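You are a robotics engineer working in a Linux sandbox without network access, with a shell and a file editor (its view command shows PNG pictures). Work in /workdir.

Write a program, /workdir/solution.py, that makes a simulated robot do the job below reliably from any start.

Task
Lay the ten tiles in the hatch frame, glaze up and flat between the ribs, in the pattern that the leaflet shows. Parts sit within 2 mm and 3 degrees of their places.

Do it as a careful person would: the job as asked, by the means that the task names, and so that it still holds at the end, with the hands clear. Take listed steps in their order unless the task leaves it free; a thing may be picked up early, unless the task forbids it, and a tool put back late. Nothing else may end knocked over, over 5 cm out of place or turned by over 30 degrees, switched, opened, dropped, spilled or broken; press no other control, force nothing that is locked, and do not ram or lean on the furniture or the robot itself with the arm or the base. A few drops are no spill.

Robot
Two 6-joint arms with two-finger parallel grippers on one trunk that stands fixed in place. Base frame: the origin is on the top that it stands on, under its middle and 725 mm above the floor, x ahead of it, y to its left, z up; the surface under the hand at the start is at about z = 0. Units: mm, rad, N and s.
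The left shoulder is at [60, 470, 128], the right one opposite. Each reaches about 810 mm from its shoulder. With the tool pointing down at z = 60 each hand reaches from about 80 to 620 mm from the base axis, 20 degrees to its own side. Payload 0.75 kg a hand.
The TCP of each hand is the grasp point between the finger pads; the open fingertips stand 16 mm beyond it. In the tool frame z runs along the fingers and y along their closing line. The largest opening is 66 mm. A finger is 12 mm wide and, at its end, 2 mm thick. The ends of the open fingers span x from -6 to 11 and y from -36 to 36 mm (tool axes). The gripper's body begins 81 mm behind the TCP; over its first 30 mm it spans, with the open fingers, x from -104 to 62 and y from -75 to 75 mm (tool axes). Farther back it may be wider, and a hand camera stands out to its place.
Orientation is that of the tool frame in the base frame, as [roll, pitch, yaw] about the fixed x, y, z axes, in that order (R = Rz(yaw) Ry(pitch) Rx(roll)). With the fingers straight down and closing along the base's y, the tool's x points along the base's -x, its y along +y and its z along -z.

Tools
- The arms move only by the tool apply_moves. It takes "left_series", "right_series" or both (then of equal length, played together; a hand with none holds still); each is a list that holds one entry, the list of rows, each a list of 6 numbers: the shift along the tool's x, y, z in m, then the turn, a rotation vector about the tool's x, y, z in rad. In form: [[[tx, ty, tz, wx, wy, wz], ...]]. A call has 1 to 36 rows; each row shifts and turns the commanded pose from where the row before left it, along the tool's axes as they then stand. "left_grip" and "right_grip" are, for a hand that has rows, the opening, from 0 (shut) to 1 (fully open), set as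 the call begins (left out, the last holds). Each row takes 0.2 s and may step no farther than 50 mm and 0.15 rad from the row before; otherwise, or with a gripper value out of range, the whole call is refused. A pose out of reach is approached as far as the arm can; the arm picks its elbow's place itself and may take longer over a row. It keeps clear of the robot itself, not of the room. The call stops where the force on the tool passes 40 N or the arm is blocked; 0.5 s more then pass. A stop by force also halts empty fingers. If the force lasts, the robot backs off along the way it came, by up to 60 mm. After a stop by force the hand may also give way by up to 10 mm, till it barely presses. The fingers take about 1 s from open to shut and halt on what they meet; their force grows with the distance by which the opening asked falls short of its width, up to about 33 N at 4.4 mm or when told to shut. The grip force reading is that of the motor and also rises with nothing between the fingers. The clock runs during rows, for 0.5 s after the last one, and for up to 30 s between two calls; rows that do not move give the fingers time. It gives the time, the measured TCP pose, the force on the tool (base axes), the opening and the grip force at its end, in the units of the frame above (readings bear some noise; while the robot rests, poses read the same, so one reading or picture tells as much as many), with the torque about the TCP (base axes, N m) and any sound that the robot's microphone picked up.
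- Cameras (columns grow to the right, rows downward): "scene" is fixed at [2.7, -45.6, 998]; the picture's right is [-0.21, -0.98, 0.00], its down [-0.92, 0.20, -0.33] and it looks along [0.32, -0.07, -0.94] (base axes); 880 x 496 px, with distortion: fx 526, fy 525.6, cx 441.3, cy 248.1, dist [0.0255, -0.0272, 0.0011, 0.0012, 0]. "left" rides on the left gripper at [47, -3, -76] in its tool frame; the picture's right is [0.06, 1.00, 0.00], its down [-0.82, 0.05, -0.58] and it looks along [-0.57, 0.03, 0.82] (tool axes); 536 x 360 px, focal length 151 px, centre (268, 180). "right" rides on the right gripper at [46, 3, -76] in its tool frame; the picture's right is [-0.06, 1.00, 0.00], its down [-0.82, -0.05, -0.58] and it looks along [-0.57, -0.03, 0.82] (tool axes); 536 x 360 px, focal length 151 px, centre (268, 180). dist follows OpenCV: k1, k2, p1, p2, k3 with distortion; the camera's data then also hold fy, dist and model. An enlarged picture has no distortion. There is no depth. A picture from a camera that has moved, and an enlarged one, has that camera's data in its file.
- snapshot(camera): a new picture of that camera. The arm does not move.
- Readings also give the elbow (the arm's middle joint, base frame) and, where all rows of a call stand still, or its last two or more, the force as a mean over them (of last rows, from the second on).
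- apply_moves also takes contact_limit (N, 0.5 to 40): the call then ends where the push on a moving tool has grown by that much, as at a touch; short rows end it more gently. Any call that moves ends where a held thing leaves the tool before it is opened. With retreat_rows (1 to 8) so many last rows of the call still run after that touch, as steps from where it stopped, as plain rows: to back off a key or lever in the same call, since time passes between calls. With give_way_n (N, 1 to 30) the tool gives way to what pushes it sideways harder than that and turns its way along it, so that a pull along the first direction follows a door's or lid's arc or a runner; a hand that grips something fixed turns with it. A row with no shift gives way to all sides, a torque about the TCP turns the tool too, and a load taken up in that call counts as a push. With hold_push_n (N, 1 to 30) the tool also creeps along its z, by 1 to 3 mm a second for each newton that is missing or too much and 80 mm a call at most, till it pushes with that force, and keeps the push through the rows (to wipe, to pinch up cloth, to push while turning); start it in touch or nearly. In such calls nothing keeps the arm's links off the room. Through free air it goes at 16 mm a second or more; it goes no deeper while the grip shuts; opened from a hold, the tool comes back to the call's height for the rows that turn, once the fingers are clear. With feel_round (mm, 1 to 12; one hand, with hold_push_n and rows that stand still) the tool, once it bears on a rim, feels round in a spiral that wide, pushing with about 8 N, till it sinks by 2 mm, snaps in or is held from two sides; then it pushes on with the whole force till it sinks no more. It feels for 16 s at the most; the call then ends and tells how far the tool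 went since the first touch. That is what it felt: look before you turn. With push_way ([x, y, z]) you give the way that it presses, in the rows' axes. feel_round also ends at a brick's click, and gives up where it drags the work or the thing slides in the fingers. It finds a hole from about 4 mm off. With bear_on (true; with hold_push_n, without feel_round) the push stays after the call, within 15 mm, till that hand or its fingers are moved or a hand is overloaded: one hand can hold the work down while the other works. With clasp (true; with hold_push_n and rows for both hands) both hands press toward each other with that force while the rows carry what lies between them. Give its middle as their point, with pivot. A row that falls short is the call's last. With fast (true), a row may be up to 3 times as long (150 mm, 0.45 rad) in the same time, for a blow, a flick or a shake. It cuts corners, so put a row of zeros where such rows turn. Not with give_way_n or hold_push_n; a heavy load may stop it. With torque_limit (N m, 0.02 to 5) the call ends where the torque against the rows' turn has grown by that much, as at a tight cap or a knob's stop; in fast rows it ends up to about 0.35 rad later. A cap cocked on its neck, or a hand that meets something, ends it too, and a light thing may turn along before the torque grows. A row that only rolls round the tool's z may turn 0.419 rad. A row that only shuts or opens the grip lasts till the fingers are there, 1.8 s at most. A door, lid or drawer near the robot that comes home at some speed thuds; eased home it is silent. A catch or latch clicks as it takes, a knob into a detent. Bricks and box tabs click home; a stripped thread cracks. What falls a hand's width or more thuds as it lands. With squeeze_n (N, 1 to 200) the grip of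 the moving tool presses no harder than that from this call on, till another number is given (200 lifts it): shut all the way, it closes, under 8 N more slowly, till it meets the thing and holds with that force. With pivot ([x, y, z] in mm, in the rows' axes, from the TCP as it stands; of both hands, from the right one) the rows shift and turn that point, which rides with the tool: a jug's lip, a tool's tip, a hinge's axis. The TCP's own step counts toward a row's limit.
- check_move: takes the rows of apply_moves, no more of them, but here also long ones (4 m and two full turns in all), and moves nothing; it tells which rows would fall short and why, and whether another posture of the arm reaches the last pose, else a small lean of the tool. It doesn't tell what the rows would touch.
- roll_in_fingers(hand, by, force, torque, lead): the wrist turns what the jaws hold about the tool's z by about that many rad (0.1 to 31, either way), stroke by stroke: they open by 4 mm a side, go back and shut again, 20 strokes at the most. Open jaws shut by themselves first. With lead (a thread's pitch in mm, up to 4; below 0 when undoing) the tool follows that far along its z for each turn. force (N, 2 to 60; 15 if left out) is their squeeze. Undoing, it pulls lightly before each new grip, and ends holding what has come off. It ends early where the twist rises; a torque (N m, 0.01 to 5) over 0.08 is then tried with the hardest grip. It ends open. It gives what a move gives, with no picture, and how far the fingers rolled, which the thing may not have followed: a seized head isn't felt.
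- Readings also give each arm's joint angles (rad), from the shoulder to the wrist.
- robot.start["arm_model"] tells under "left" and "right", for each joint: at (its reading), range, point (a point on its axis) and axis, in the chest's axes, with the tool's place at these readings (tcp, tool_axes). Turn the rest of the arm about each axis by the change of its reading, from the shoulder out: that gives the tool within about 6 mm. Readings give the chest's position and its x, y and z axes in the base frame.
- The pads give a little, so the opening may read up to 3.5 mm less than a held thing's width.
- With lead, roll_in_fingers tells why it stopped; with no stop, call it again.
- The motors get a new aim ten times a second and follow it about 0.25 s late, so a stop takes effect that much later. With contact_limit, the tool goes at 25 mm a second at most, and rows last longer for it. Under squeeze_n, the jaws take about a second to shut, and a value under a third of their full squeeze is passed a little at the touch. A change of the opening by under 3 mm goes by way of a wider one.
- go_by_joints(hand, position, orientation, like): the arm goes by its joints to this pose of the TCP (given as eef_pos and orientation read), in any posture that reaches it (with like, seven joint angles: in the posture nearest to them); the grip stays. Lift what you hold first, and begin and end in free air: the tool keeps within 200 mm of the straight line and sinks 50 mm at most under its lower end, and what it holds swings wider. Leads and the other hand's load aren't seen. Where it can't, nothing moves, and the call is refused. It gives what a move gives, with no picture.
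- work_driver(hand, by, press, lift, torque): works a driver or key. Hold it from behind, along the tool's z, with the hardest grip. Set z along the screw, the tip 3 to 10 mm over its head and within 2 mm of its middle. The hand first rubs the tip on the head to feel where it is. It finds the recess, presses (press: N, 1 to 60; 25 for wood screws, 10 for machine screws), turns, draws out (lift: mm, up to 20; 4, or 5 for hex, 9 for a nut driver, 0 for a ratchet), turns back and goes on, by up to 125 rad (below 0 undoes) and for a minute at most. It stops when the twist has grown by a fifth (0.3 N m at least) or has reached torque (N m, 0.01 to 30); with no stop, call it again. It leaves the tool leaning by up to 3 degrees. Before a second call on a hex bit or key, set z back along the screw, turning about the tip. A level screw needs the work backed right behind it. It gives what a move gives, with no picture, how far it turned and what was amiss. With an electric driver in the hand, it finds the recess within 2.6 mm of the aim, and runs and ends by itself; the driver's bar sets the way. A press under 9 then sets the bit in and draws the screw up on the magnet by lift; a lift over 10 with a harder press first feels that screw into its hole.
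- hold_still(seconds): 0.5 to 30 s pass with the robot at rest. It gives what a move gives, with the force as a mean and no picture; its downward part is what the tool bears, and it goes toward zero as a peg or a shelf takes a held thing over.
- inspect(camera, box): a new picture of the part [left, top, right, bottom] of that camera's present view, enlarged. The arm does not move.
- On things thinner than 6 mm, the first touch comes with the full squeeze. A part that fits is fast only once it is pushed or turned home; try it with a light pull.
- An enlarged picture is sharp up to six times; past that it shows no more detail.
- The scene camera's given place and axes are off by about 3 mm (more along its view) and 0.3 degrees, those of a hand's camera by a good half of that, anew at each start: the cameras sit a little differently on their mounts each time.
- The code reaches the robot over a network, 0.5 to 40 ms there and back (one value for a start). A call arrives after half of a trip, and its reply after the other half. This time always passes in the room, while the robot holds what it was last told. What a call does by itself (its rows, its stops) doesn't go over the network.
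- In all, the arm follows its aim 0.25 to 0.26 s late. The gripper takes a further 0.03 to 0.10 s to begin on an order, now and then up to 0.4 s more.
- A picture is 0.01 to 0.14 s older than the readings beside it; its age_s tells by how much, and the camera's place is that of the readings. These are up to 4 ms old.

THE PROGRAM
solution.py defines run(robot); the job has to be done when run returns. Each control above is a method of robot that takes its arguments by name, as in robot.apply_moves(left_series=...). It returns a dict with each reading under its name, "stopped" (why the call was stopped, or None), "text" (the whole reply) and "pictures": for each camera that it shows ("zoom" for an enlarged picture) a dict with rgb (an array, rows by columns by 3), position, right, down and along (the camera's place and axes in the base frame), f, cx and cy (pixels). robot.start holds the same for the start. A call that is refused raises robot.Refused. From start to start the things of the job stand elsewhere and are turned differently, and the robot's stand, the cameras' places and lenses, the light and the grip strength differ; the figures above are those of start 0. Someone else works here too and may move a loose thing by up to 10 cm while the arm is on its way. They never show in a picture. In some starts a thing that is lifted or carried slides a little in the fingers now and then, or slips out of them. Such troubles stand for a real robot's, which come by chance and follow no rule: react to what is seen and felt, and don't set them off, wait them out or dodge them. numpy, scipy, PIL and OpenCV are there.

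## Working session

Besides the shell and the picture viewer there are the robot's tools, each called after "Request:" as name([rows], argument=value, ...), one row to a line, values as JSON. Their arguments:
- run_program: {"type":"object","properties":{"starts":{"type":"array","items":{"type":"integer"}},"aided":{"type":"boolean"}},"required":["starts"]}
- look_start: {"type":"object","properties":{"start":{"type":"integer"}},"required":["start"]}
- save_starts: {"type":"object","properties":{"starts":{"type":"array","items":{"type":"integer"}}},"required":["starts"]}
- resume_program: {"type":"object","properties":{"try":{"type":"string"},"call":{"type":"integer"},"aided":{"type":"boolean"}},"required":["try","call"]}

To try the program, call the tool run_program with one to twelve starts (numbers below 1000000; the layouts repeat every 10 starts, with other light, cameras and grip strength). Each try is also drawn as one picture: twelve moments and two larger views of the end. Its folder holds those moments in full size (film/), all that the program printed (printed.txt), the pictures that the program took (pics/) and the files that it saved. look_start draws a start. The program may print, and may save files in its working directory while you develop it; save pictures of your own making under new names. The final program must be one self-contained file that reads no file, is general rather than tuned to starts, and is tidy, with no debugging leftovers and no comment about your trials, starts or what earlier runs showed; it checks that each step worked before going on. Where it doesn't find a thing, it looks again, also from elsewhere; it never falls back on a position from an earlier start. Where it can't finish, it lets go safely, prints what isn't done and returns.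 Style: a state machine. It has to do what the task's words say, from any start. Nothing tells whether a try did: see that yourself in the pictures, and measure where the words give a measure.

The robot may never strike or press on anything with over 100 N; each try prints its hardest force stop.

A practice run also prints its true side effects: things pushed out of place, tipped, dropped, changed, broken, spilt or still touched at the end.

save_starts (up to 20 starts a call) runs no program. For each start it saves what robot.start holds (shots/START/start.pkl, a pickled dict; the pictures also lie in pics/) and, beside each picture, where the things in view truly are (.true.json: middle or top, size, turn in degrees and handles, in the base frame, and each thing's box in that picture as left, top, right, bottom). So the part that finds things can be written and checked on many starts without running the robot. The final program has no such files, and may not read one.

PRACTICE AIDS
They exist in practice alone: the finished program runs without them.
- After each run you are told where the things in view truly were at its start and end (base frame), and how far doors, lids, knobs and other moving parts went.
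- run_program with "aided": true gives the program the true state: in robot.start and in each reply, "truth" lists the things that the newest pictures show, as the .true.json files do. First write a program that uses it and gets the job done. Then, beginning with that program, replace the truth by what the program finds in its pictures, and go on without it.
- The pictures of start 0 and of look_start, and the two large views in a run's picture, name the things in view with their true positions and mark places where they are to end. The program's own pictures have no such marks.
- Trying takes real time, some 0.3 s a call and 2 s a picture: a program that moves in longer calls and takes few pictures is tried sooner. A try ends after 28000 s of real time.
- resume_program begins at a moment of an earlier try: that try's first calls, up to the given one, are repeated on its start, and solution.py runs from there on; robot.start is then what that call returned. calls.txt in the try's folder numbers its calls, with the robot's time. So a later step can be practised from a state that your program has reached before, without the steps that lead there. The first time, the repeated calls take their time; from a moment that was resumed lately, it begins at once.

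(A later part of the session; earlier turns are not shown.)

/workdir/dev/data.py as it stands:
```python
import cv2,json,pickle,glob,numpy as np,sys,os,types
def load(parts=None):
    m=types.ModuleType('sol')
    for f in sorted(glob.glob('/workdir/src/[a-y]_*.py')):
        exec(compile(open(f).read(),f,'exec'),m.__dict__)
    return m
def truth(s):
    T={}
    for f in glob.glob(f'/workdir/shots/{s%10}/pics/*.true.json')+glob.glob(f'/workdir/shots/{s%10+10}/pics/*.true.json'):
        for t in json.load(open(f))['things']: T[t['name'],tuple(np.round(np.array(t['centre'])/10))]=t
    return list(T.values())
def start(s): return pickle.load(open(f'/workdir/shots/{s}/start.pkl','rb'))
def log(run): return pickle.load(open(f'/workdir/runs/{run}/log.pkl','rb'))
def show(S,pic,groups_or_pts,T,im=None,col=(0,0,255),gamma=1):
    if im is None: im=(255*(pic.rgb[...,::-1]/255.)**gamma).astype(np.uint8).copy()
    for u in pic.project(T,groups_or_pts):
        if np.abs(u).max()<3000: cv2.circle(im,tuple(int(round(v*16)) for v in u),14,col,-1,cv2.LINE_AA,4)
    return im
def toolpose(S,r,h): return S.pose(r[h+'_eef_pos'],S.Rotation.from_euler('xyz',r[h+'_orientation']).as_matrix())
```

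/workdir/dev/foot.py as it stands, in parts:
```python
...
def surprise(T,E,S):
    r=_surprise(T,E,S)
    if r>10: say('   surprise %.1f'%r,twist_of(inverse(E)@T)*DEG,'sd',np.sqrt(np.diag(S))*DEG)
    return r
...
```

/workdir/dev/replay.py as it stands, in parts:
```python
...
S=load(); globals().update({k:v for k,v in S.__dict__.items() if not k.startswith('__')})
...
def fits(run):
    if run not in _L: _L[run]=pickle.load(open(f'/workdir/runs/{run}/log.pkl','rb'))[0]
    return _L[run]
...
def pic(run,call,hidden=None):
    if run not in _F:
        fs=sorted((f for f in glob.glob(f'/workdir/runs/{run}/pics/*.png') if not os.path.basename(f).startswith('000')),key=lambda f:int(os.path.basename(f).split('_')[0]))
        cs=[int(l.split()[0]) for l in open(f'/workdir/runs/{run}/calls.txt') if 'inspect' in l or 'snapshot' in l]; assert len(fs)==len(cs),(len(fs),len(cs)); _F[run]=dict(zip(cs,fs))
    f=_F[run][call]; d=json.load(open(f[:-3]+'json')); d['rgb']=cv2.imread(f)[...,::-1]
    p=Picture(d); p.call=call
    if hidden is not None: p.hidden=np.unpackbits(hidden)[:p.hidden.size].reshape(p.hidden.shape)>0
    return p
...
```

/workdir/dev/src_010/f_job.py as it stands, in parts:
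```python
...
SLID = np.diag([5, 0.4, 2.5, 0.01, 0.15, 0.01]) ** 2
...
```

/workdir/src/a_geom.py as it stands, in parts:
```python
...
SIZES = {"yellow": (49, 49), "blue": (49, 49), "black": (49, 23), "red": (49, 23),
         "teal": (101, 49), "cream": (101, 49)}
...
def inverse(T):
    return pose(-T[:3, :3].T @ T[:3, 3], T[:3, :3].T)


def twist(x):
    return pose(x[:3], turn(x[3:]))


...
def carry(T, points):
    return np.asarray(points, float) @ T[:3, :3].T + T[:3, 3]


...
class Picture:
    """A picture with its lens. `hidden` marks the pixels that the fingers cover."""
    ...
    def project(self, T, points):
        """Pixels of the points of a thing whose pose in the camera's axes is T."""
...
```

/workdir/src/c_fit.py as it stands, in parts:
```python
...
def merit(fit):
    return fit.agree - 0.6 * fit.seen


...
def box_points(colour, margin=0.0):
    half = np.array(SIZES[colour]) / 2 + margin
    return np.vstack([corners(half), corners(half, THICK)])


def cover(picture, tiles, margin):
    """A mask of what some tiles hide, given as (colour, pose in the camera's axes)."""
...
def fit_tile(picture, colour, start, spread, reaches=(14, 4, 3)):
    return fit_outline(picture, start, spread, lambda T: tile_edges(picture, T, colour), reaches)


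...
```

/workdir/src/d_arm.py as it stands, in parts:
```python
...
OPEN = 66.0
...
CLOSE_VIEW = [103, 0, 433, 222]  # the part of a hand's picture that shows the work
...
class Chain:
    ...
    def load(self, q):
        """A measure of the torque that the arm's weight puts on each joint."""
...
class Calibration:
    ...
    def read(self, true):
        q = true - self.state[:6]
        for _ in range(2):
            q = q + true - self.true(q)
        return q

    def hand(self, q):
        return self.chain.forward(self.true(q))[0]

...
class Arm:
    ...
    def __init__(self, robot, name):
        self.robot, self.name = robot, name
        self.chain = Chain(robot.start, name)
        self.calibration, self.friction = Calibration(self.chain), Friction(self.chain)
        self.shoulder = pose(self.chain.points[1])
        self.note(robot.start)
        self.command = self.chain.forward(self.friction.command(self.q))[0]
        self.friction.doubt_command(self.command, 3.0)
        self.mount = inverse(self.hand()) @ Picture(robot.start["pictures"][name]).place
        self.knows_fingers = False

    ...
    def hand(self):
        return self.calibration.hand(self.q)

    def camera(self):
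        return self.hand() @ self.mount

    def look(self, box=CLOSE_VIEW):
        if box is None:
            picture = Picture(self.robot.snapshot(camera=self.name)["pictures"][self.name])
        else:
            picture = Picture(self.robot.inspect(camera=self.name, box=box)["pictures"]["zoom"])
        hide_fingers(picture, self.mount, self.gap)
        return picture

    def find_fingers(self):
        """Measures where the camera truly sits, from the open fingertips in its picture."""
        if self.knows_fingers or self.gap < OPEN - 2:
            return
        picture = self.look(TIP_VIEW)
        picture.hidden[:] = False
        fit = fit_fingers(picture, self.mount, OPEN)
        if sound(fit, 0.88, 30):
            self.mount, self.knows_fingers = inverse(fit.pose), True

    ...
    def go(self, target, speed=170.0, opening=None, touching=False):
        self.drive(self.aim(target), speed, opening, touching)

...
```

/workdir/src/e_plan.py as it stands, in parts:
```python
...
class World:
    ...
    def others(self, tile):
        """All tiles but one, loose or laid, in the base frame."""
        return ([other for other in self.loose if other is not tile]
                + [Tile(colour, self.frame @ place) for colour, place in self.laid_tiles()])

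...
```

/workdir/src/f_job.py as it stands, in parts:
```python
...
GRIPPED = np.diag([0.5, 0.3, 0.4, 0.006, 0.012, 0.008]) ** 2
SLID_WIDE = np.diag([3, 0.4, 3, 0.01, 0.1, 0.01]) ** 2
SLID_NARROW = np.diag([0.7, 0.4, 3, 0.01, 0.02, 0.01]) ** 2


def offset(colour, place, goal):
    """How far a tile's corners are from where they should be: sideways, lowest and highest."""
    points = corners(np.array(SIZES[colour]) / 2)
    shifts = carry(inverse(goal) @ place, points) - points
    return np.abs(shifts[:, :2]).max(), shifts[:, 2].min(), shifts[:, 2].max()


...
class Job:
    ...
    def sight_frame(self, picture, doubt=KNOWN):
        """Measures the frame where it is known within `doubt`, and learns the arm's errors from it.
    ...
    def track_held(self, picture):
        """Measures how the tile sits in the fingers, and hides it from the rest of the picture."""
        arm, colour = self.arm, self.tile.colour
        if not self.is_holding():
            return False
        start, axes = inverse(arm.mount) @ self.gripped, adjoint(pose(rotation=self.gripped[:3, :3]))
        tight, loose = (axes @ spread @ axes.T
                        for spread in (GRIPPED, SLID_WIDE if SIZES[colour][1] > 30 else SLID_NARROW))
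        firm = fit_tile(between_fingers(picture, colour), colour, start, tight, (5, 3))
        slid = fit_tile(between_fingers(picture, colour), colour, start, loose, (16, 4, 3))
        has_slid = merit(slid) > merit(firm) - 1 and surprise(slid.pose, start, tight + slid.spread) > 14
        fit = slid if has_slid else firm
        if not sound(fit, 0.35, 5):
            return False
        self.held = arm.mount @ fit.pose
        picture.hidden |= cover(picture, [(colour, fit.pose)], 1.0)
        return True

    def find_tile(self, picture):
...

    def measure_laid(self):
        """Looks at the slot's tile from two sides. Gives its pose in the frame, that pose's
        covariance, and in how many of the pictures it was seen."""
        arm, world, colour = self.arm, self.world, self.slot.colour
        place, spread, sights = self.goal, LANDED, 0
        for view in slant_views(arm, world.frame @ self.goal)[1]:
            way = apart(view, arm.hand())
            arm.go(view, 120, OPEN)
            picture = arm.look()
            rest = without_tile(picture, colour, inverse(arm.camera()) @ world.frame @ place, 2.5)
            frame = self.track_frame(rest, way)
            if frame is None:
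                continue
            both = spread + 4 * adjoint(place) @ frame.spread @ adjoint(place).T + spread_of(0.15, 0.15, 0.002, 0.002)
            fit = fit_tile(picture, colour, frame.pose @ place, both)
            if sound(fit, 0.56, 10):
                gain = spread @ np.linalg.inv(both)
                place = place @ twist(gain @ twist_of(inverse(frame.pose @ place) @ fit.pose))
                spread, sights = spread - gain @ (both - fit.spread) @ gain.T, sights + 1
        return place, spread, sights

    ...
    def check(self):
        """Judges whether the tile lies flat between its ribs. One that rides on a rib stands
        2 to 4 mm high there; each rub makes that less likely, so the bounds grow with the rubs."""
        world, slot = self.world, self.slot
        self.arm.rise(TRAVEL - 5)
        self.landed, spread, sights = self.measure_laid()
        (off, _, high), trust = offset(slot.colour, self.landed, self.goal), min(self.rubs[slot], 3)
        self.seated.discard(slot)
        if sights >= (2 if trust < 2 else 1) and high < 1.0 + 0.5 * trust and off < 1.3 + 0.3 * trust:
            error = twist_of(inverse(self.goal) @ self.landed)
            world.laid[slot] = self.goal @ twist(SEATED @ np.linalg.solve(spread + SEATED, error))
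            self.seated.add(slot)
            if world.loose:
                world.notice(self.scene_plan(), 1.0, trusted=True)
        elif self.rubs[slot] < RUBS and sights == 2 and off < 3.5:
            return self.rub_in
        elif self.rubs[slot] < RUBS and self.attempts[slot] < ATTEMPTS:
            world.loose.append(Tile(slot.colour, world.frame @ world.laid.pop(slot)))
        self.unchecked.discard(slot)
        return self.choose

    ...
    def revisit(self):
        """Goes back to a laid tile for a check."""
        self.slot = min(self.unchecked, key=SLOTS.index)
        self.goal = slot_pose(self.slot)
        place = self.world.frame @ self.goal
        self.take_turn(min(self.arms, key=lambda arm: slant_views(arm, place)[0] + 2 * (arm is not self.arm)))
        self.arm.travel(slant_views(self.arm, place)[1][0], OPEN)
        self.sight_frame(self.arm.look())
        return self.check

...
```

```bash
cd /workdir/dev && cat > t_held.py <<'EOF'
from replay import *
import time
RUNS=['010_start10','010_start11','010_start14','010_start16']+[r for r in sorted(os.listdir('../runs')) if r[:3]=='011']
def helds(runs):
    out=[]
    for run in runs:
        T=None; last=None; n=0
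        for e in fits(run):
            if e['name']!='fit_tile': continue
            if e['state']=='grasp': T=None; n=0
            if e['state'] in('carry_over','set_down','lay') and e['call']!=last:
                T=e['args'][1] if T is None else T; last=e['call']; n+=1
                if n in(1,3): out.append((run,e['call'],e['args'][0],e['hidden'],T,e['mount']))
    return out
if __name__=='__main__':
    R=[]; t0=time.time()
    for run,call,col,hid,T,mount in helds(RUNS):
        if SIZES[col][1]>30: continue
        p=pic(run,call,hid); H=mount@T; w=23 if abs(H[0,0])>.7 else 49; axes=np.kron(np.eye(2),H[:3,:3])
        for name,d in (('none',[0]*6),('p+16',[0,0,0,0,.28,0]),('p-16',[0,0,0,0,-.28,0]),('x+3',[3,0,0,0,0,0]),('x-3',[-3,0,0,0,0,0])):
            st=inverse(mount)@twist(np.array(d,float))@H
            F=[fit_tile(p,col,st,axes.T@S@axes,re) for S,re in((GRIPPED,(5,3)),(SLID_NARROW,(16,4,3)),(SLID_WIDE,(16,4,3)))]
            R.append((run,call,col,w,name,[(f.agree,f.seen,*offset(col,f.pose,T),surprise(f.pose,st,axes.T@GRIPPED@axes+f.spread)) for f in F]))
    pickle.dump(R,open('../v/held.pkl','wb')); print(time.time()-t0)
EOF
python3 t_held.py; cat > t.py <<'EOF'
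from replay import *
R=pickle.load(open('../v/held.pkl','rb'))
for col in('red','black'):
  for w in(23,49):
    for name in('none','p+16','p-16','x+3','x-3'):
        A=np.array([r[5] for r in R if r[2:5]==(col,w,name)]); M=A[...,0]-.6*A[...,1]; err=np.maximum(A[...,2],np.abs(A[...,3:5]).max(-1)/2)
        print(col,w,name,len(A),'seen %.0f'%np.median(A[:,0,1]),'firm share',np.percentile(A[:,0,0]/np.maximum(1,A[:,0,1])*100,[5,25,50,90]).round(),'wide-firm',np.percentile(M[:,2]-M[:,0],[10,50,90,100]),'wide ok %.2f'%(err[:,2]<1.3).mean(),'narrow taken %.2f ok %.2f'%(((M[:,1]>M[:,0]-1)&(A[:,1,5]>14)).mean(),(err[:,1]<1.3).mean()))
EOF
python3 t.py
```

```text
67.59879994392395
red 23 none 20 seen 42 firm share [73. 80. 84. 92.] wide-firm [-1.   0.2  3.5  5.8] wide ok 0.55 narrow taken 0.05 ok 0.95
red 23 p+16 20 seen 53 firm share [49. 54. 60. 69.] wide-firm [ 8.3 12.3 21.3 22.8] wide ok 0.20 narrow taken 1.00 ok 0.00
red 23 p-16 20 seen 36 firm share [41. 50. 54. 71.] wide-firm [ 5.9  9.3 15.5 17.6] wide ok 0.15 narrow taken 0.25 ok 0.00
red 23 x+3 20 seen 44 firm share [56. 62. 68. 76.] wide-firm [ 5.5  6.9 11.7 14.4] wide ok 0.55 narrow taken 0.90 ok 0.05
red 23 x-3 20 seen 41 firm share [55. 59. 65. 77.] wide-firm [ 5.5  9.9 13.8 14.6] wide ok 0.40 narrow taken 0.90 ok 0.00
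red 49 none 28 seen 35 firm share [ 79.  92.  96. 100.] wide-firm [-0.2  0.2  3.1  4.6] wide ok 0.96 narrow taken 0.00 ok 1.00
red 49 p+16 28 seen 54 firm share [51. 58. 71. 91.] wide-firm [-1.7  6.1 16.8 19.4] wide ok 0.11 narrow taken 0.64 ok 0.00
red 49 p-16 28 seen 31 firm share [71. 74. 78. 81.] wide-firm [ 2.1  3.6  8.1 10.1] wide ok 0.61 narrow taken 0.04 ok 0.00
red 49 x+3 28 seen 35 firm share [43. 46. 49. 62.] wide-firm [ 8.4 16.9 18.3 19.7] wide ok 1.00 narrow taken 1.00 ok 0.39
red 49 x-3 28 seen 34 firm share [37. 39. 41. 89.] wide-firm [ 0.  19.5 20.9 22.5] wide ok 0.93 narrow taken 0.86 ok 0.36
black 23 none 15 seen 23 firm share [56. 63. 71. 80.] wide-firm [-0.5  0.2  3.6  4. ] wide ok 0.80 narrow taken 0.07 ok 0.93
black 23 p+16 15 seen 31 firm share [32. 44. 49. 55.] wide-firm [ 3.3  7.6 10.3 12.5] wide ok 0.07 narrow taken 0.80 ok 0.00
black 23 p-16 15 seen 18 firm share [26. 31. 33. 46.] wide-firm [ 3.2  7.8  9.7 10.5] wide ok 0.20 narrow taken 0.87 ok 0.00
black 23 x+3 15 seen 24 firm share [32. 42. 46. 56.] wide-firm [ 4.5  7.   8.5 10.7] wide ok 0.80 narrow taken 0.60 ok 0.00
black 23 x-3 15 seen 22 firm share [33. 38. 43. 50.] wide-firm [ 5.7  6.9 10.3 11.8] wide ok 0.53 narrow taken 0.87 ok 0.00
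black 49 none 32 seen 23 firm share [83. 89. 91. 94.] wide-firm [-0.1  0.2  1.2  1.6] wide ok 0.94 narrow taken 0.00 ok 1.00
black 49 p+16 32 seen 39 firm share [48. 57. 68. 73.] wide-firm [-0.4  1.6 10.5 12.5] wide ok 0.00 narrow taken 0.12 ok 0.00
black 49 p-16 32 seen 22 firm share [80. 85. 86. 93.] wide-firm [-0.3  1.1  2.7  3.1] wide ok 0.00 narrow taken 0.12 ok 0.00
black 49 x+3 32 seen 25 firm share [12. 15. 20. 79.] wide-firm [ 2.7 18.2 20.2 20.8] wide ok 0.81 narrow taken 1.00 ok 0.00
black 49 x-3 32 seen 22 firm share [11. 15. 17. 79.] wide-firm [ 2.4 16.9 18.9 19.8] wide ok 0.91 narrow taken 1.00 ok 0.00
```

```bash
cd /workdir && python3 - <<'EOF'
def sub(path, old, new):
    s=open(path).read(); assert s.count(old)==1,(path,old[:60],s.count(old)); open(path,'w').write(s.replace(old,new))
D='src/d_arm.py'; E='src/e_plan.py'; F='src/f_job.py'
sub(F,'''SLID_WIDE = np.diag([3, 0.4, 3, 0.01, 0.1, 0.01]) ** 2
SLID_NARROW = np.diag([0.7, 0.4, 3, 0.01, 0.02, 0.01]) ** 2
''','''SLID = np.diag([3, 0.4, 3, 0.01, 0.1, 0.01]) ** 2
''')
sub(F,'''        """Measures how the tile sits in the fingers, and hides it from the rest of the picture."""
        arm, colour = self.arm, self.tile.colour
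''','''        """Measures how the tile sits in the fingers, and hides it from the rest of the picture.
        False if it isn't seen there, or has slid and is too narrow to be measured anew."""
        arm, colour = self.arm, self.tile.colour
''')
sub(F,'''        tight, loose = (axes @ spread @ axes.T
                        for spread in (GRIPPED, SLID_WIDE if SIZES[colour][1] > 30 else SLID_NARROW))
''','''        tight, loose, narrow = axes @ GRIPPED @ axes.T, axes @ SLID @ axes.T, SIZES[colour][1] < 30
''')
sub(F,'''        has_slid = merit(slid) > merit(firm) - 1 and surprise(slid.pose, start, tight + slid.spread) > 14
''','''        has_slid = (merit(slid) - merit(firm) > (6 if narrow else -1)
                    and surprise(slid.pose, start, tight + slid.spread) > 14)
''')
sub(F,'''        picture.hidden |= cover(picture, [(colour, fit.pose)], 1.0)
        return True
''','''        picture.hidden |= cover(picture, [(colour, fit.pose)], 1.0)
        return not (has_slid and narrow)
''')
sub(D,'''        self.mount = inverse(self.hand()) @ Picture(robot.start["pictures"][name]).place
''','''        self.lens = Picture(robot.start["pictures"][name])
        self.mount = inverse(self.hand()) @ self.lens.place
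''')
sub(D,'''    def find_fingers(self):''','''    def look_toward(self, point, points):
        """A close view that lies as far toward a point as it can while it still holds some others."""
        wanted, *kept = self.lens.project(inverse(self.camera()), [point, *points])[:, 0]
        width = CLOSE_VIEW[2] - CLOSE_VIEW[0]
        left = np.clip(wanted - width / 2, max(kept) + 12 - width, min(kept) - 12)
        left = int(np.clip(left, 0, self.lens.rgb.shape[1] - width))
        return self.look([left, CLOSE_VIEW[1], left + width, CLOSE_VIEW[3]])

    def find_fingers(self):''')
sub(F,'''    def measure_laid(self):''','''    def look_at_slot(self):
        frame = self.world.frame
        return self.arm.look_toward(frame[:3, 3], carry(frame @ self.goal, box_points(self.slot.colour)))

    def measure_laid(self):''')
sub(F,'''            arm.go(view, 120, OPEN)
            picture = arm.look()
''','''            arm.go(view, 120, OPEN)
            picture = self.look_at_slot()
''')
sub(F,'''        self.sight_frame(self.arm.look())
        return self.check''','''        self.sight_frame(self.look_at_slot())
        return self.check''')
sub(F,'''        2 to 4 mm high there; each rub makes that less likely, so the bounds grow with the rubs."""''','''        2 to 4 mm high there; each rub makes that less likely, so the bounds grow with the rubs.
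        A black tile merges with its dark joints, which makes it seem higher."""''')
sub(F,'''        self.seated.discard(slot)
''','''        high -= 0.5 * (slot.colour == "black")
        self.seated.discard(slot)
''')
sub(F,'''sights == 2 and off < 3.5:''','''sights == 2 and off < 3.5 and high < 6.5:''')
EOF
dev/build.sh dev/foot.py
```

```text
1843 solution.py
```

Request:
run_program(starts=[25,38,40,42,44,47,53,55], aided=true)

```text
start 25: the program ran to its end; ended at 672 s after 453 calls; force stops 0; side effects: none; picture: runs/014_start25/film.png
truly, at the start (base frame, mm): hatch frame middle [305.0, -189.0, 7.0], turned -94.0 degrees; long tile middle [289.0, -378.0, 5.0], turned -5.0 degrees; long tile middle [423.0, 185.0, 5.0], turned -53.0 degrees; long tile middle [467.0, -527.0, 5.0], turned -90.0 degrees; long tile middle [314.0, 40.0, 5.0], turned 28.0 degrees; square tile middle [214.0, -488.0, 5.0], turned -49.0 degrees; square tile middle [291.0, 139.0, 5.0], turned -83.0 degrees; narrow tile middle [459.0, 70.0, 5.0], turned -105.0 degrees; narrow tile middle [489.0, -358.0, 5.0], turned 26.0 degrees; narrow tile middle [290.0, 257.0, 5.0], turned -26.0 degrees; narrow tile middle [283.0, -560.0, 5.0], turned -8.0 degrees; leaflet middle [659.0, -221.0, 133.0], turned -89.0 degrees
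truly, at the end (base frame, mm): hatch frame middle [305.0, -189.0, 7.0], turned -94.0 degrees; long tile middle [344.0, -245.0, 13.0], turned -94.0 degrees; long tile middle [249.0, -133.0, 13.0], turned -94.0 degrees; long tile middle [265.0, -264.0, 13.0], turned 176.0 degrees; long tile middle [328.0, -113.0, 13.0], turned -4.0 degrees; square tile middle [298.0, -163.0, 13.0], turned -4.0 degrees; square tile middle [294.0, -215.0, 13.0], turned -94.0 degrees; narrow tile middle [244.0, -198.0, 13.0], turned -4.0 degrees; narrow tile middle [242.0, -224.0, 13.0], turned -5.0 degrees; narrow tile middle [337.0, -166.0, 13.0], turned -94.0 degrees; narrow tile middle [363.0, -167.0, 13.0], turned 86.0 degrees
All ten tiles are laid.

start 38: the program ran to its end; ended at 877 s after 571 calls; force stops 0; side effects: none; picture: runs/014_start38/film.png
truly, at the start (base frame, mm): hatch frame middle [351.0, -144.0, 7.0], turned -98.0 degrees; long tile middle [162.0, -330.0, 5.0], turned -2.0 degrees; long tile middle [525.0, 144.0, 5.0], turned -101.0 degrees; long tile middle [488.0, -403.0, 5.0], turned -92.0 degrees; long tile middle [272.0, 32.0, 5.0], turned -1.0 degrees; square tile middle [266.0, -433.0, 5.0], turned -110.0 degrees; square tile middle [422.0, 185.0, 5.0], turned -119.0 degrees; narrow tile middle [460.0, 21.0, 5.0], turned -77.0 degrees; narrow tile middle [402.0, -398.0, 5.0], turned -27.0 degrees; narrow tile middle [281.0, 201.0, 5.0], turned 14.0 degrees; narrow tile middle [370.0, -515.0, 5.0], turned 25.0 degrees; leaflet middle [641.0, -235.0, 133.0], turned -92.0 degrees
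truly, at the end (base frame, mm): hatch frame middle [351.0, -144.0, 7.0], turned -98.0 degrees; long tile middle [387.0, -201.0, 13.0], turned -98.0 degrees; long tile middle [298.0, -84.0, 13.0], turned -97.0 degrees; long tile middle [306.0, -216.0, 13.0], turned -7.0 degrees; long tile middle [378.0, -69.0, 13.0], turned -7.0 degrees; square tile middle [346.0, -117.0, 13.0], turned -8.0 degrees; square tile middle [339.0, -169.0, 13.0], turned -98.0 degrees; narrow tile middle [290.0, -148.0, 13.0], turned -8.0 degrees; narrow tile middle [384.0, -122.0, 13.0], turned -97.0 degrees; narrow tile middle [285.0, -175.0, 13.0], turned 172.0 degrees; narrow tile middle [410.0, -125.0, 13.0], turned 83.0 degrees
grasp was interrupted: stopped in row 5 (right hand): the held thing left the tool; the commanded pose is now the measured one
carry_over was interrupted: stopped in row 7 (right hand): the held thing left the tool; the commanded pose is now the measured one
All ten tiles are laid.

start 40: the program ran to its end; ended at 899 s after 564 calls; force stops 0; side effects: none; picture: runs/014_start40/film.png
truly, at the start (base frame, mm): hatch frame middle [294.0, -190.0, 7.0], turned -88.0 degrees; long tile middle [260.0, -356.0, 5.0], turned 5.0 degrees; long tile middle [522.0, 86.0, 5.0], turned -60.0 degrees; long tile middle [469.0, -467.0, 5.0], turned -67.0 degrees; long tile middle [266.0, -13.0, 5.0], turned 25.0 degrees; square tile middle [211.0, -460.0, 5.0], turned -70.0 degrees; square tile middle [287.0, 184.0, 5.0], turned -63.0 degrees; narrow tile middle [351.0, 94.0, 5.0], turned -97.0 degrees; narrow tile middle [375.0, -346.0, 5.0], turned 15.0 degrees; narrow tile middle [181.0, 125.0, 5.0], turned 17.0 degrees; narrow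 tile middle [380.0, -445.0, 5.0], turned -12.0 degrees; leaflet middle [667.0, -254.0, 133.0], turned -86.0 degrees
truly, at the end (base frame, mm): hatch frame middle [294.0, -190.0, 7.0], turned -88.0 degrees; long tile middle [339.0, -241.0, 13.0], turned -89.0 degrees; long tile middle [232.0, -141.0, 13.0], turned -88.0 degrees; long tile middle [261.0, -269.0, 13.0], turned -178.0 degrees; long tile middle [309.0, -112.0, 13.0], turned 2.0 degrees; square tile middle [284.0, -165.0, 13.0], turned 2.0 degrees; square tile middle [286.0, -217.0, 13.0], turned -88.0 degrees; narrow tile middle [234.0, -205.0, 13.0], turned 2.0 degrees; narrow tile middle [323.0, -163.0, 13.0], turned -88.0 degrees; narrow tile middle [235.0, -231.0, 13.0], turned -178.0 degrees; narrow tile middle [349.0, -162.0, 13.0], turned -88.0 degrees
grasp was interrupted: stopped in row 5 (left hand): the held thing left the tool; the commanded pose is now the measured one
grasp was interrupted: stopped in row 5 (left hand): the held thing left the tool; the commanded pose is now the measured one
grasp was interrupted: stopped in row 5 (right hand): the held thing left the tool; the commanded pose is now the measured one
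grasp was interrupted: a pose was out of reach
All ten tiles are laid.

start 42: the program ran to its end; ended at 749 s after 488 calls; force stops 0; side effects: none; picture: runs/014_start42/film.png
truly, at the start (base frame, mm): hatch frame middle [315.0, -111.0, 7.0], turned -101.0 degrees; long tile middle [261.0, -310.0, 5.0], turned 7.0 degrees; long tile middle [447.0, 170.0, 5.0], turned -105.0 degrees; long tile middle [419.0, -491.0, 5.0], turned -76.0 degrees; long tile middle [188.0, 75.0, 5.0], turned -4.0 degrees; square tile middle [316.0, -411.0, 5.0], turned -59.0 degrees; square tile middle [334.0, 177.0, 5.0], turned -126.0 degrees; narrow tile middle [274.0, 81.0, 5.0], turned -87.0 degrees; narrow tile middle [430.0, -349.0, 5.0], turned 20.0 degrees; narrow tile middle [198.0, 226.0, 5.0], turned 16.0 degrees; narrow tile middle [307.0, -578.0, 5.0], turned -16.0 degrees; leaflet middle [658.0, -221.0, 133.0], turned -95.0 degrees
truly, at the end (base frame, mm): hatch frame middle [315.0, -111.0, 7.0], turned -101.0 degrees; long tile middle [348.0, -170.0, 13.0], turned -101.0 degrees; long tile middle [265.0, -49.0, 13.0], turned 80.0 degrees; long tile middle [346.0, -38.0, 13.0], turned -11.0 degrees; long tile middle [266.0, -181.0, 13.0], turned 169.0 degrees; square tile middle [311.0, -85.0, 13.0], turned -11.0 degrees; square tile middle [301.0, -136.0, 13.0], turned 169.0 degrees; narrow tile middle [253.0, -112.0, 13.0], turned -11.0 degrees; narrow tile middle [349.0, -92.0, 13.0], turned 79.0 degrees; narrow tile middle [248.0, -138.0, 13.0], turned 169.0 degrees; narrow tile middle [375.0, -96.0, 13.0], turned 79.0 degrees
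carry_over was interrupted: stopped in row 9 (right hand): the held thing left the tool; the commanded pose is now the measured one
All ten tiles are laid.

start 44: the program ran to its end; ended at 994 s after 637 calls; force stops 0; side effects: none; picture: runs/014_start44/film.png
truly, at the start (base frame, mm): hatch frame middle [358.0, 73.0, 7.0], turned -124.0 degrees; long tile middle [152.0, -33.0, 5.0], turned -11.0 degrees; long tile middle [478.0, 437.0, 5.0], turned -95.0 degrees; long tile middle [430.0, -255.0, 5.0], turned -85.0 degrees; long tile middle [211.0, 272.0, 5.0], turned -2.0 degrees; square tile middle [278.0, -145.0, 5.0], turned -57.0 degrees; square tile middle [257.0, 432.0, 5.0], turned -95.0 degrees; narrow tile middle [483.0, 329.0, 5.0], turned -96.0 degrees; narrow tile middle [487.0, -107.0, 5.0], turned -31.0 degrees; narrow tile middle [341.0, 505.0, 5.0], turned 8.0 degrees; narrow tile middle [184.0, -248.0, 5.0], turned -22.0 degrees; leaflet middle [680.0, 74.0, 133.0], turned -92.0 degrees
truly, at the end (base frame, mm): hatch frame middle [357.0, 75.0, 7.0], turned -124.0 degrees; long tile middle [364.0, 8.0, 13.0], turned -124.0 degrees; long tile middle [336.0, 151.0, 13.0], turned -124.0 degrees; long tile middle [284.0, 29.0, 13.0], turned -34.0 degrees; long tile middle [414.0, 129.0, 13.0], turned -34.0 degrees; square tile middle [364.0, 101.0, 13.0], turned 56.0 degrees; square tile middle [334.0, 58.0, 13.0], turned -124.0 degrees; narrow tile middle [300.0, 98.0, 13.0], turned 146.0 degrees; narrow tile middle [285.0, 76.0, 13.0], turned -34.0 degrees; narrow tile middle [397.0, 79.0, 13.0], turned -124.0 degrees; narrow tile middle [418.0, 65.0, 13.0], turned -125.0 degrees
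All ten tiles are laid.

start 47: the program ran to its end; ended at 714 s after 470 calls; force stops 0; side effects: none; picture: runs/014_start47/film.png
truly, at the start (base frame, mm): hatch frame middle [321.0, -71.0, 7.0], turned -87.0 degrees; long tile middle [296.0, -265.0, 5.0], turned 18.0 degrees; long tile middle [474.0, 254.0, 5.0], turned -105.0 degrees; long tile middle [448.0, -390.0, 5.0], turned -105.0 degrees; long tile middle [237.0, 136.0, 5.0], turned 7.0 degrees; square tile middle [255.0, -359.0, 5.0], turned -80.0 degrees; square tile middle [282.0, 220.0, 5.0], turned -99.0 degrees; narrow tile middle [370.0, 171.0, 5.0], turned -85.0 degrees; narrow tile middle [452.0, -236.0, 5.0], turned -17.0 degrees; narrow tile middle [185.0, 254.0, 5.0], turned -35.0 degrees; narrow tile middle [348.0, -392.0, 5.0], turned -23.0 degrees; leaflet middle [661.0, -113.0, 133.0], turned -96.0 degrees
truly, at the end (base frame, mm): hatch frame middle [321.0, -71.0, 7.0], turned -87.0 degrees; long tile middle [367.0, -121.0, 13.0], turned -87.0 degrees; long tile middle [257.0, -23.0, 13.0], turned 93.0 degrees; long tile middle [291.0, -151.0, 13.0], turned 3.0 degrees; long tile middle [334.0, 7.0, 13.0], turned 3.0 degrees; square tile middle [311.0, -46.0, 13.0], turned 3.0 degrees; square tile middle [314.0, -97.0, 13.0], turned -177.0 degrees; narrow tile middle [261.0, -88.0, 13.0], turned 3.0 degrees; narrow tile middle [349.0, -44.0, 13.0], turned -86.0 degrees; narrow tile middle [263.0, -114.0, 13.0], turned 4.0 degrees; narrow tile middle [375.0, -42.0, 13.0], turned -87.0 degrees
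grasp was interrupted: stopped in row 5 (right hand): the held thing left the tool; the commanded pose is now the measured one
All ten tiles are laid.

start 53: the program ran to its end; ended at 3223 s after 1343 calls; force stops 0; side effects: none; picture: runs/014_start53/film.png
truly, at the start (base frame, mm): hatch frame middle [289.0, -176.0, 7.0], turned -110.0 degrees; long tile middle [193.0, -386.0, 5.0], turned 12.0 degrees; long tile middle [473.0, 170.0, 5.0], turned -91.0 degrees; long tile middle [409.0, -482.0, 5.0], turned -116.0 degrees; long tile middle [175.0, 59.0, 5.0], turned 7.0 degrees; square tile middle [297.0, -396.0, 5.0], turned -54.0 degrees; square tile middle [383.0, 164.0, 5.0], turned -82.0 degrees; narrow tile middle [351.0, 34.0, 5.0], turned -53.0 degrees; narrow tile middle [472.0, -252.0, 5.0], turned -10.0 degrees; narrow tile middle [388.0, 274.0, 5.0], turned -24.0 degrees; narrow tile middle [373.0, -588.0, 5.0], turned 11.0 degrees; leaflet middle [660.0, -281.0, 133.0], turned -83.0 degrees
truly, at the end (base frame, mm): hatch frame middle [289.0, -176.0, 7.0], turned -110.0 degrees; long tile middle [193.0, -386.0, 5.0], turned 12.0 degrees; long tile middle [181.0, -17.0, 15.0], turned -121.0 degrees; long tile middle [332.0, -109.0, 13.0], turned 160.0 degrees; long tile middle [230.0, -237.0, 13.0], turned 160.0 degrees; square tile middle [289.0, -149.0, 13.0], turned -20.0 degrees; square tile middle [272.0, -198.0, 13.0], turned -20.0 degrees; narrow tile middle [228.0, -167.0, 13.0], turned -20.0 degrees; narrow tile middle [326.0, -161.0, 13.0], turned -110.0 degrees; narrow tile middle [184.0, -8.0, 5.0], turned -17.0 degrees; narrow tile middle [351.0, -170.0, 13.0], turned 70.0 degrees; leaflet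 middle [660.0, -281.0, 133.0], turned -83.0 degrees
set_down was interrupted: stopped in row 13 (left hand): the held thing left the tool; the commanded pose is now the measured one
carry_over was interrupted: stopped in row 14 (right hand): the held thing left the tool; the commanded pose is now the measured one
Not done: no tile was seen seated for red at (39, -52), teal at (52, 52), teal at (-52, -52)

start 55: the program ran to its end; ended at 754 s after 489 calls; force stops 0; side effects: none; picture: runs/014_start55/film.png
truly, at the start (base frame, mm): hatch frame middle [305.0, -189.0, 7.0], turned -94.0 degrees; long tile middle [289.0, -378.0, 5.0], turned -5.0 degrees; long tile middle [423.0, 185.0, 5.0], turned -53.0 degrees; long tile middle [467.0, -527.0, 5.0], turned -90.0 degrees; long tile middle [314.0, 40.0, 5.0], turned 28.0 degrees; square tile middle [214.0, -488.0, 5.0], turned -49.0 degrees; square tile middle [291.0, 139.0, 5.0], turned -83.0 degrees; narrow tile middle [459.0, 70.0, 5.0], turned -105.0 degrees; narrow tile middle [489.0, -358.0, 5.0], turned 26.0 degrees; narrow tile middle [290.0, 257.0, 5.0], turned -26.0 degrees; narrow tile middle [283.0, -560.0, 5.0], turned -8.0 degrees; leaflet middle [659.0, -221.0, 133.0], turned -89.0 degrees
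truly, at the end (base frame, mm): hatch frame middle [307.0, -190.0, 7.0], turned -94.0 degrees; long tile middle [347.0, -244.0, 13.0], turned -94.0 degrees; long tile middle [250.0, -134.0, 13.0], turned -94.0 degrees; long tile middle [267.0, -265.0, 13.0], turned 176.0 degrees; long tile middle [330.0, -113.0, 13.0], turned -4.0 degrees; square tile middle [300.0, -164.0, 13.0], turned -94.0 degrees; square tile middle [297.0, -215.0, 13.0], turned -95.0 degrees; narrow tile middle [246.0, -198.0, 13.0], turned -4.0 degrees; narrow tile middle [244.0, -224.0, 13.0], turned -4.0 degrees; narrow tile middle [339.0, -167.0, 13.0], turned -94.0 degrees; narrow tile middle [365.0, -168.0, 13.0], turned 86.0 degrees
grasp was interrupted: a pose was out of reach
All ten tiles are laid.
```

```bash
cd /workdir; ls; ls src dev; wc -l src/*.py; ls runs 2>/dev/null | tail -30
```

```text
__pycache__
dev
pics
runs
shots
solution.py
src
start0
v
dev:
an1.py
an2.py
an3.py
an4.py
an5.py
an6.py
an7.py
base.py
brief.py
build.sh
data.py
exp_ctl.py
exp_map.py
exp_off.py
fit0.py
foot.py
kin.py
leaf.py
plot.py
replay.py
src_010
st1.py
st2.py
st3.py
story.py
t.py
t2.py
t3.py
t_black.py
t_cal.py
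t_check.py
t_check2.py
t_drive.py
t_find.py
t_fing.py
t_frame.py
t_held.py
t_plan.py
t_res.py
t_tile.py
t_view.py

src:
a_geom.py
b_find.py
c_fit.py
d_arm.py
e_plan.py
f_job.py
  174 src/a_geom.py
  137 src/b_find.py
  327 src/c_fit.py
  377 src/d_arm.py
  185 src/e_plan.py
  557 src/f_job.py
 1757 total
006_start7
007_start12
007_start23
007_start36
007_start4
008_start12
008_start23
008_start4
009_start2
009_start7
010_start10
010_start11
010_start14
010_start16
011_start21
011_start25
011_start26
011_start29
011_start33
011_start38
012_start25
013_start25
014_start25
014_start38
014_start40
014_start42
014_start44
014_start47
014_start53
014_start55
```

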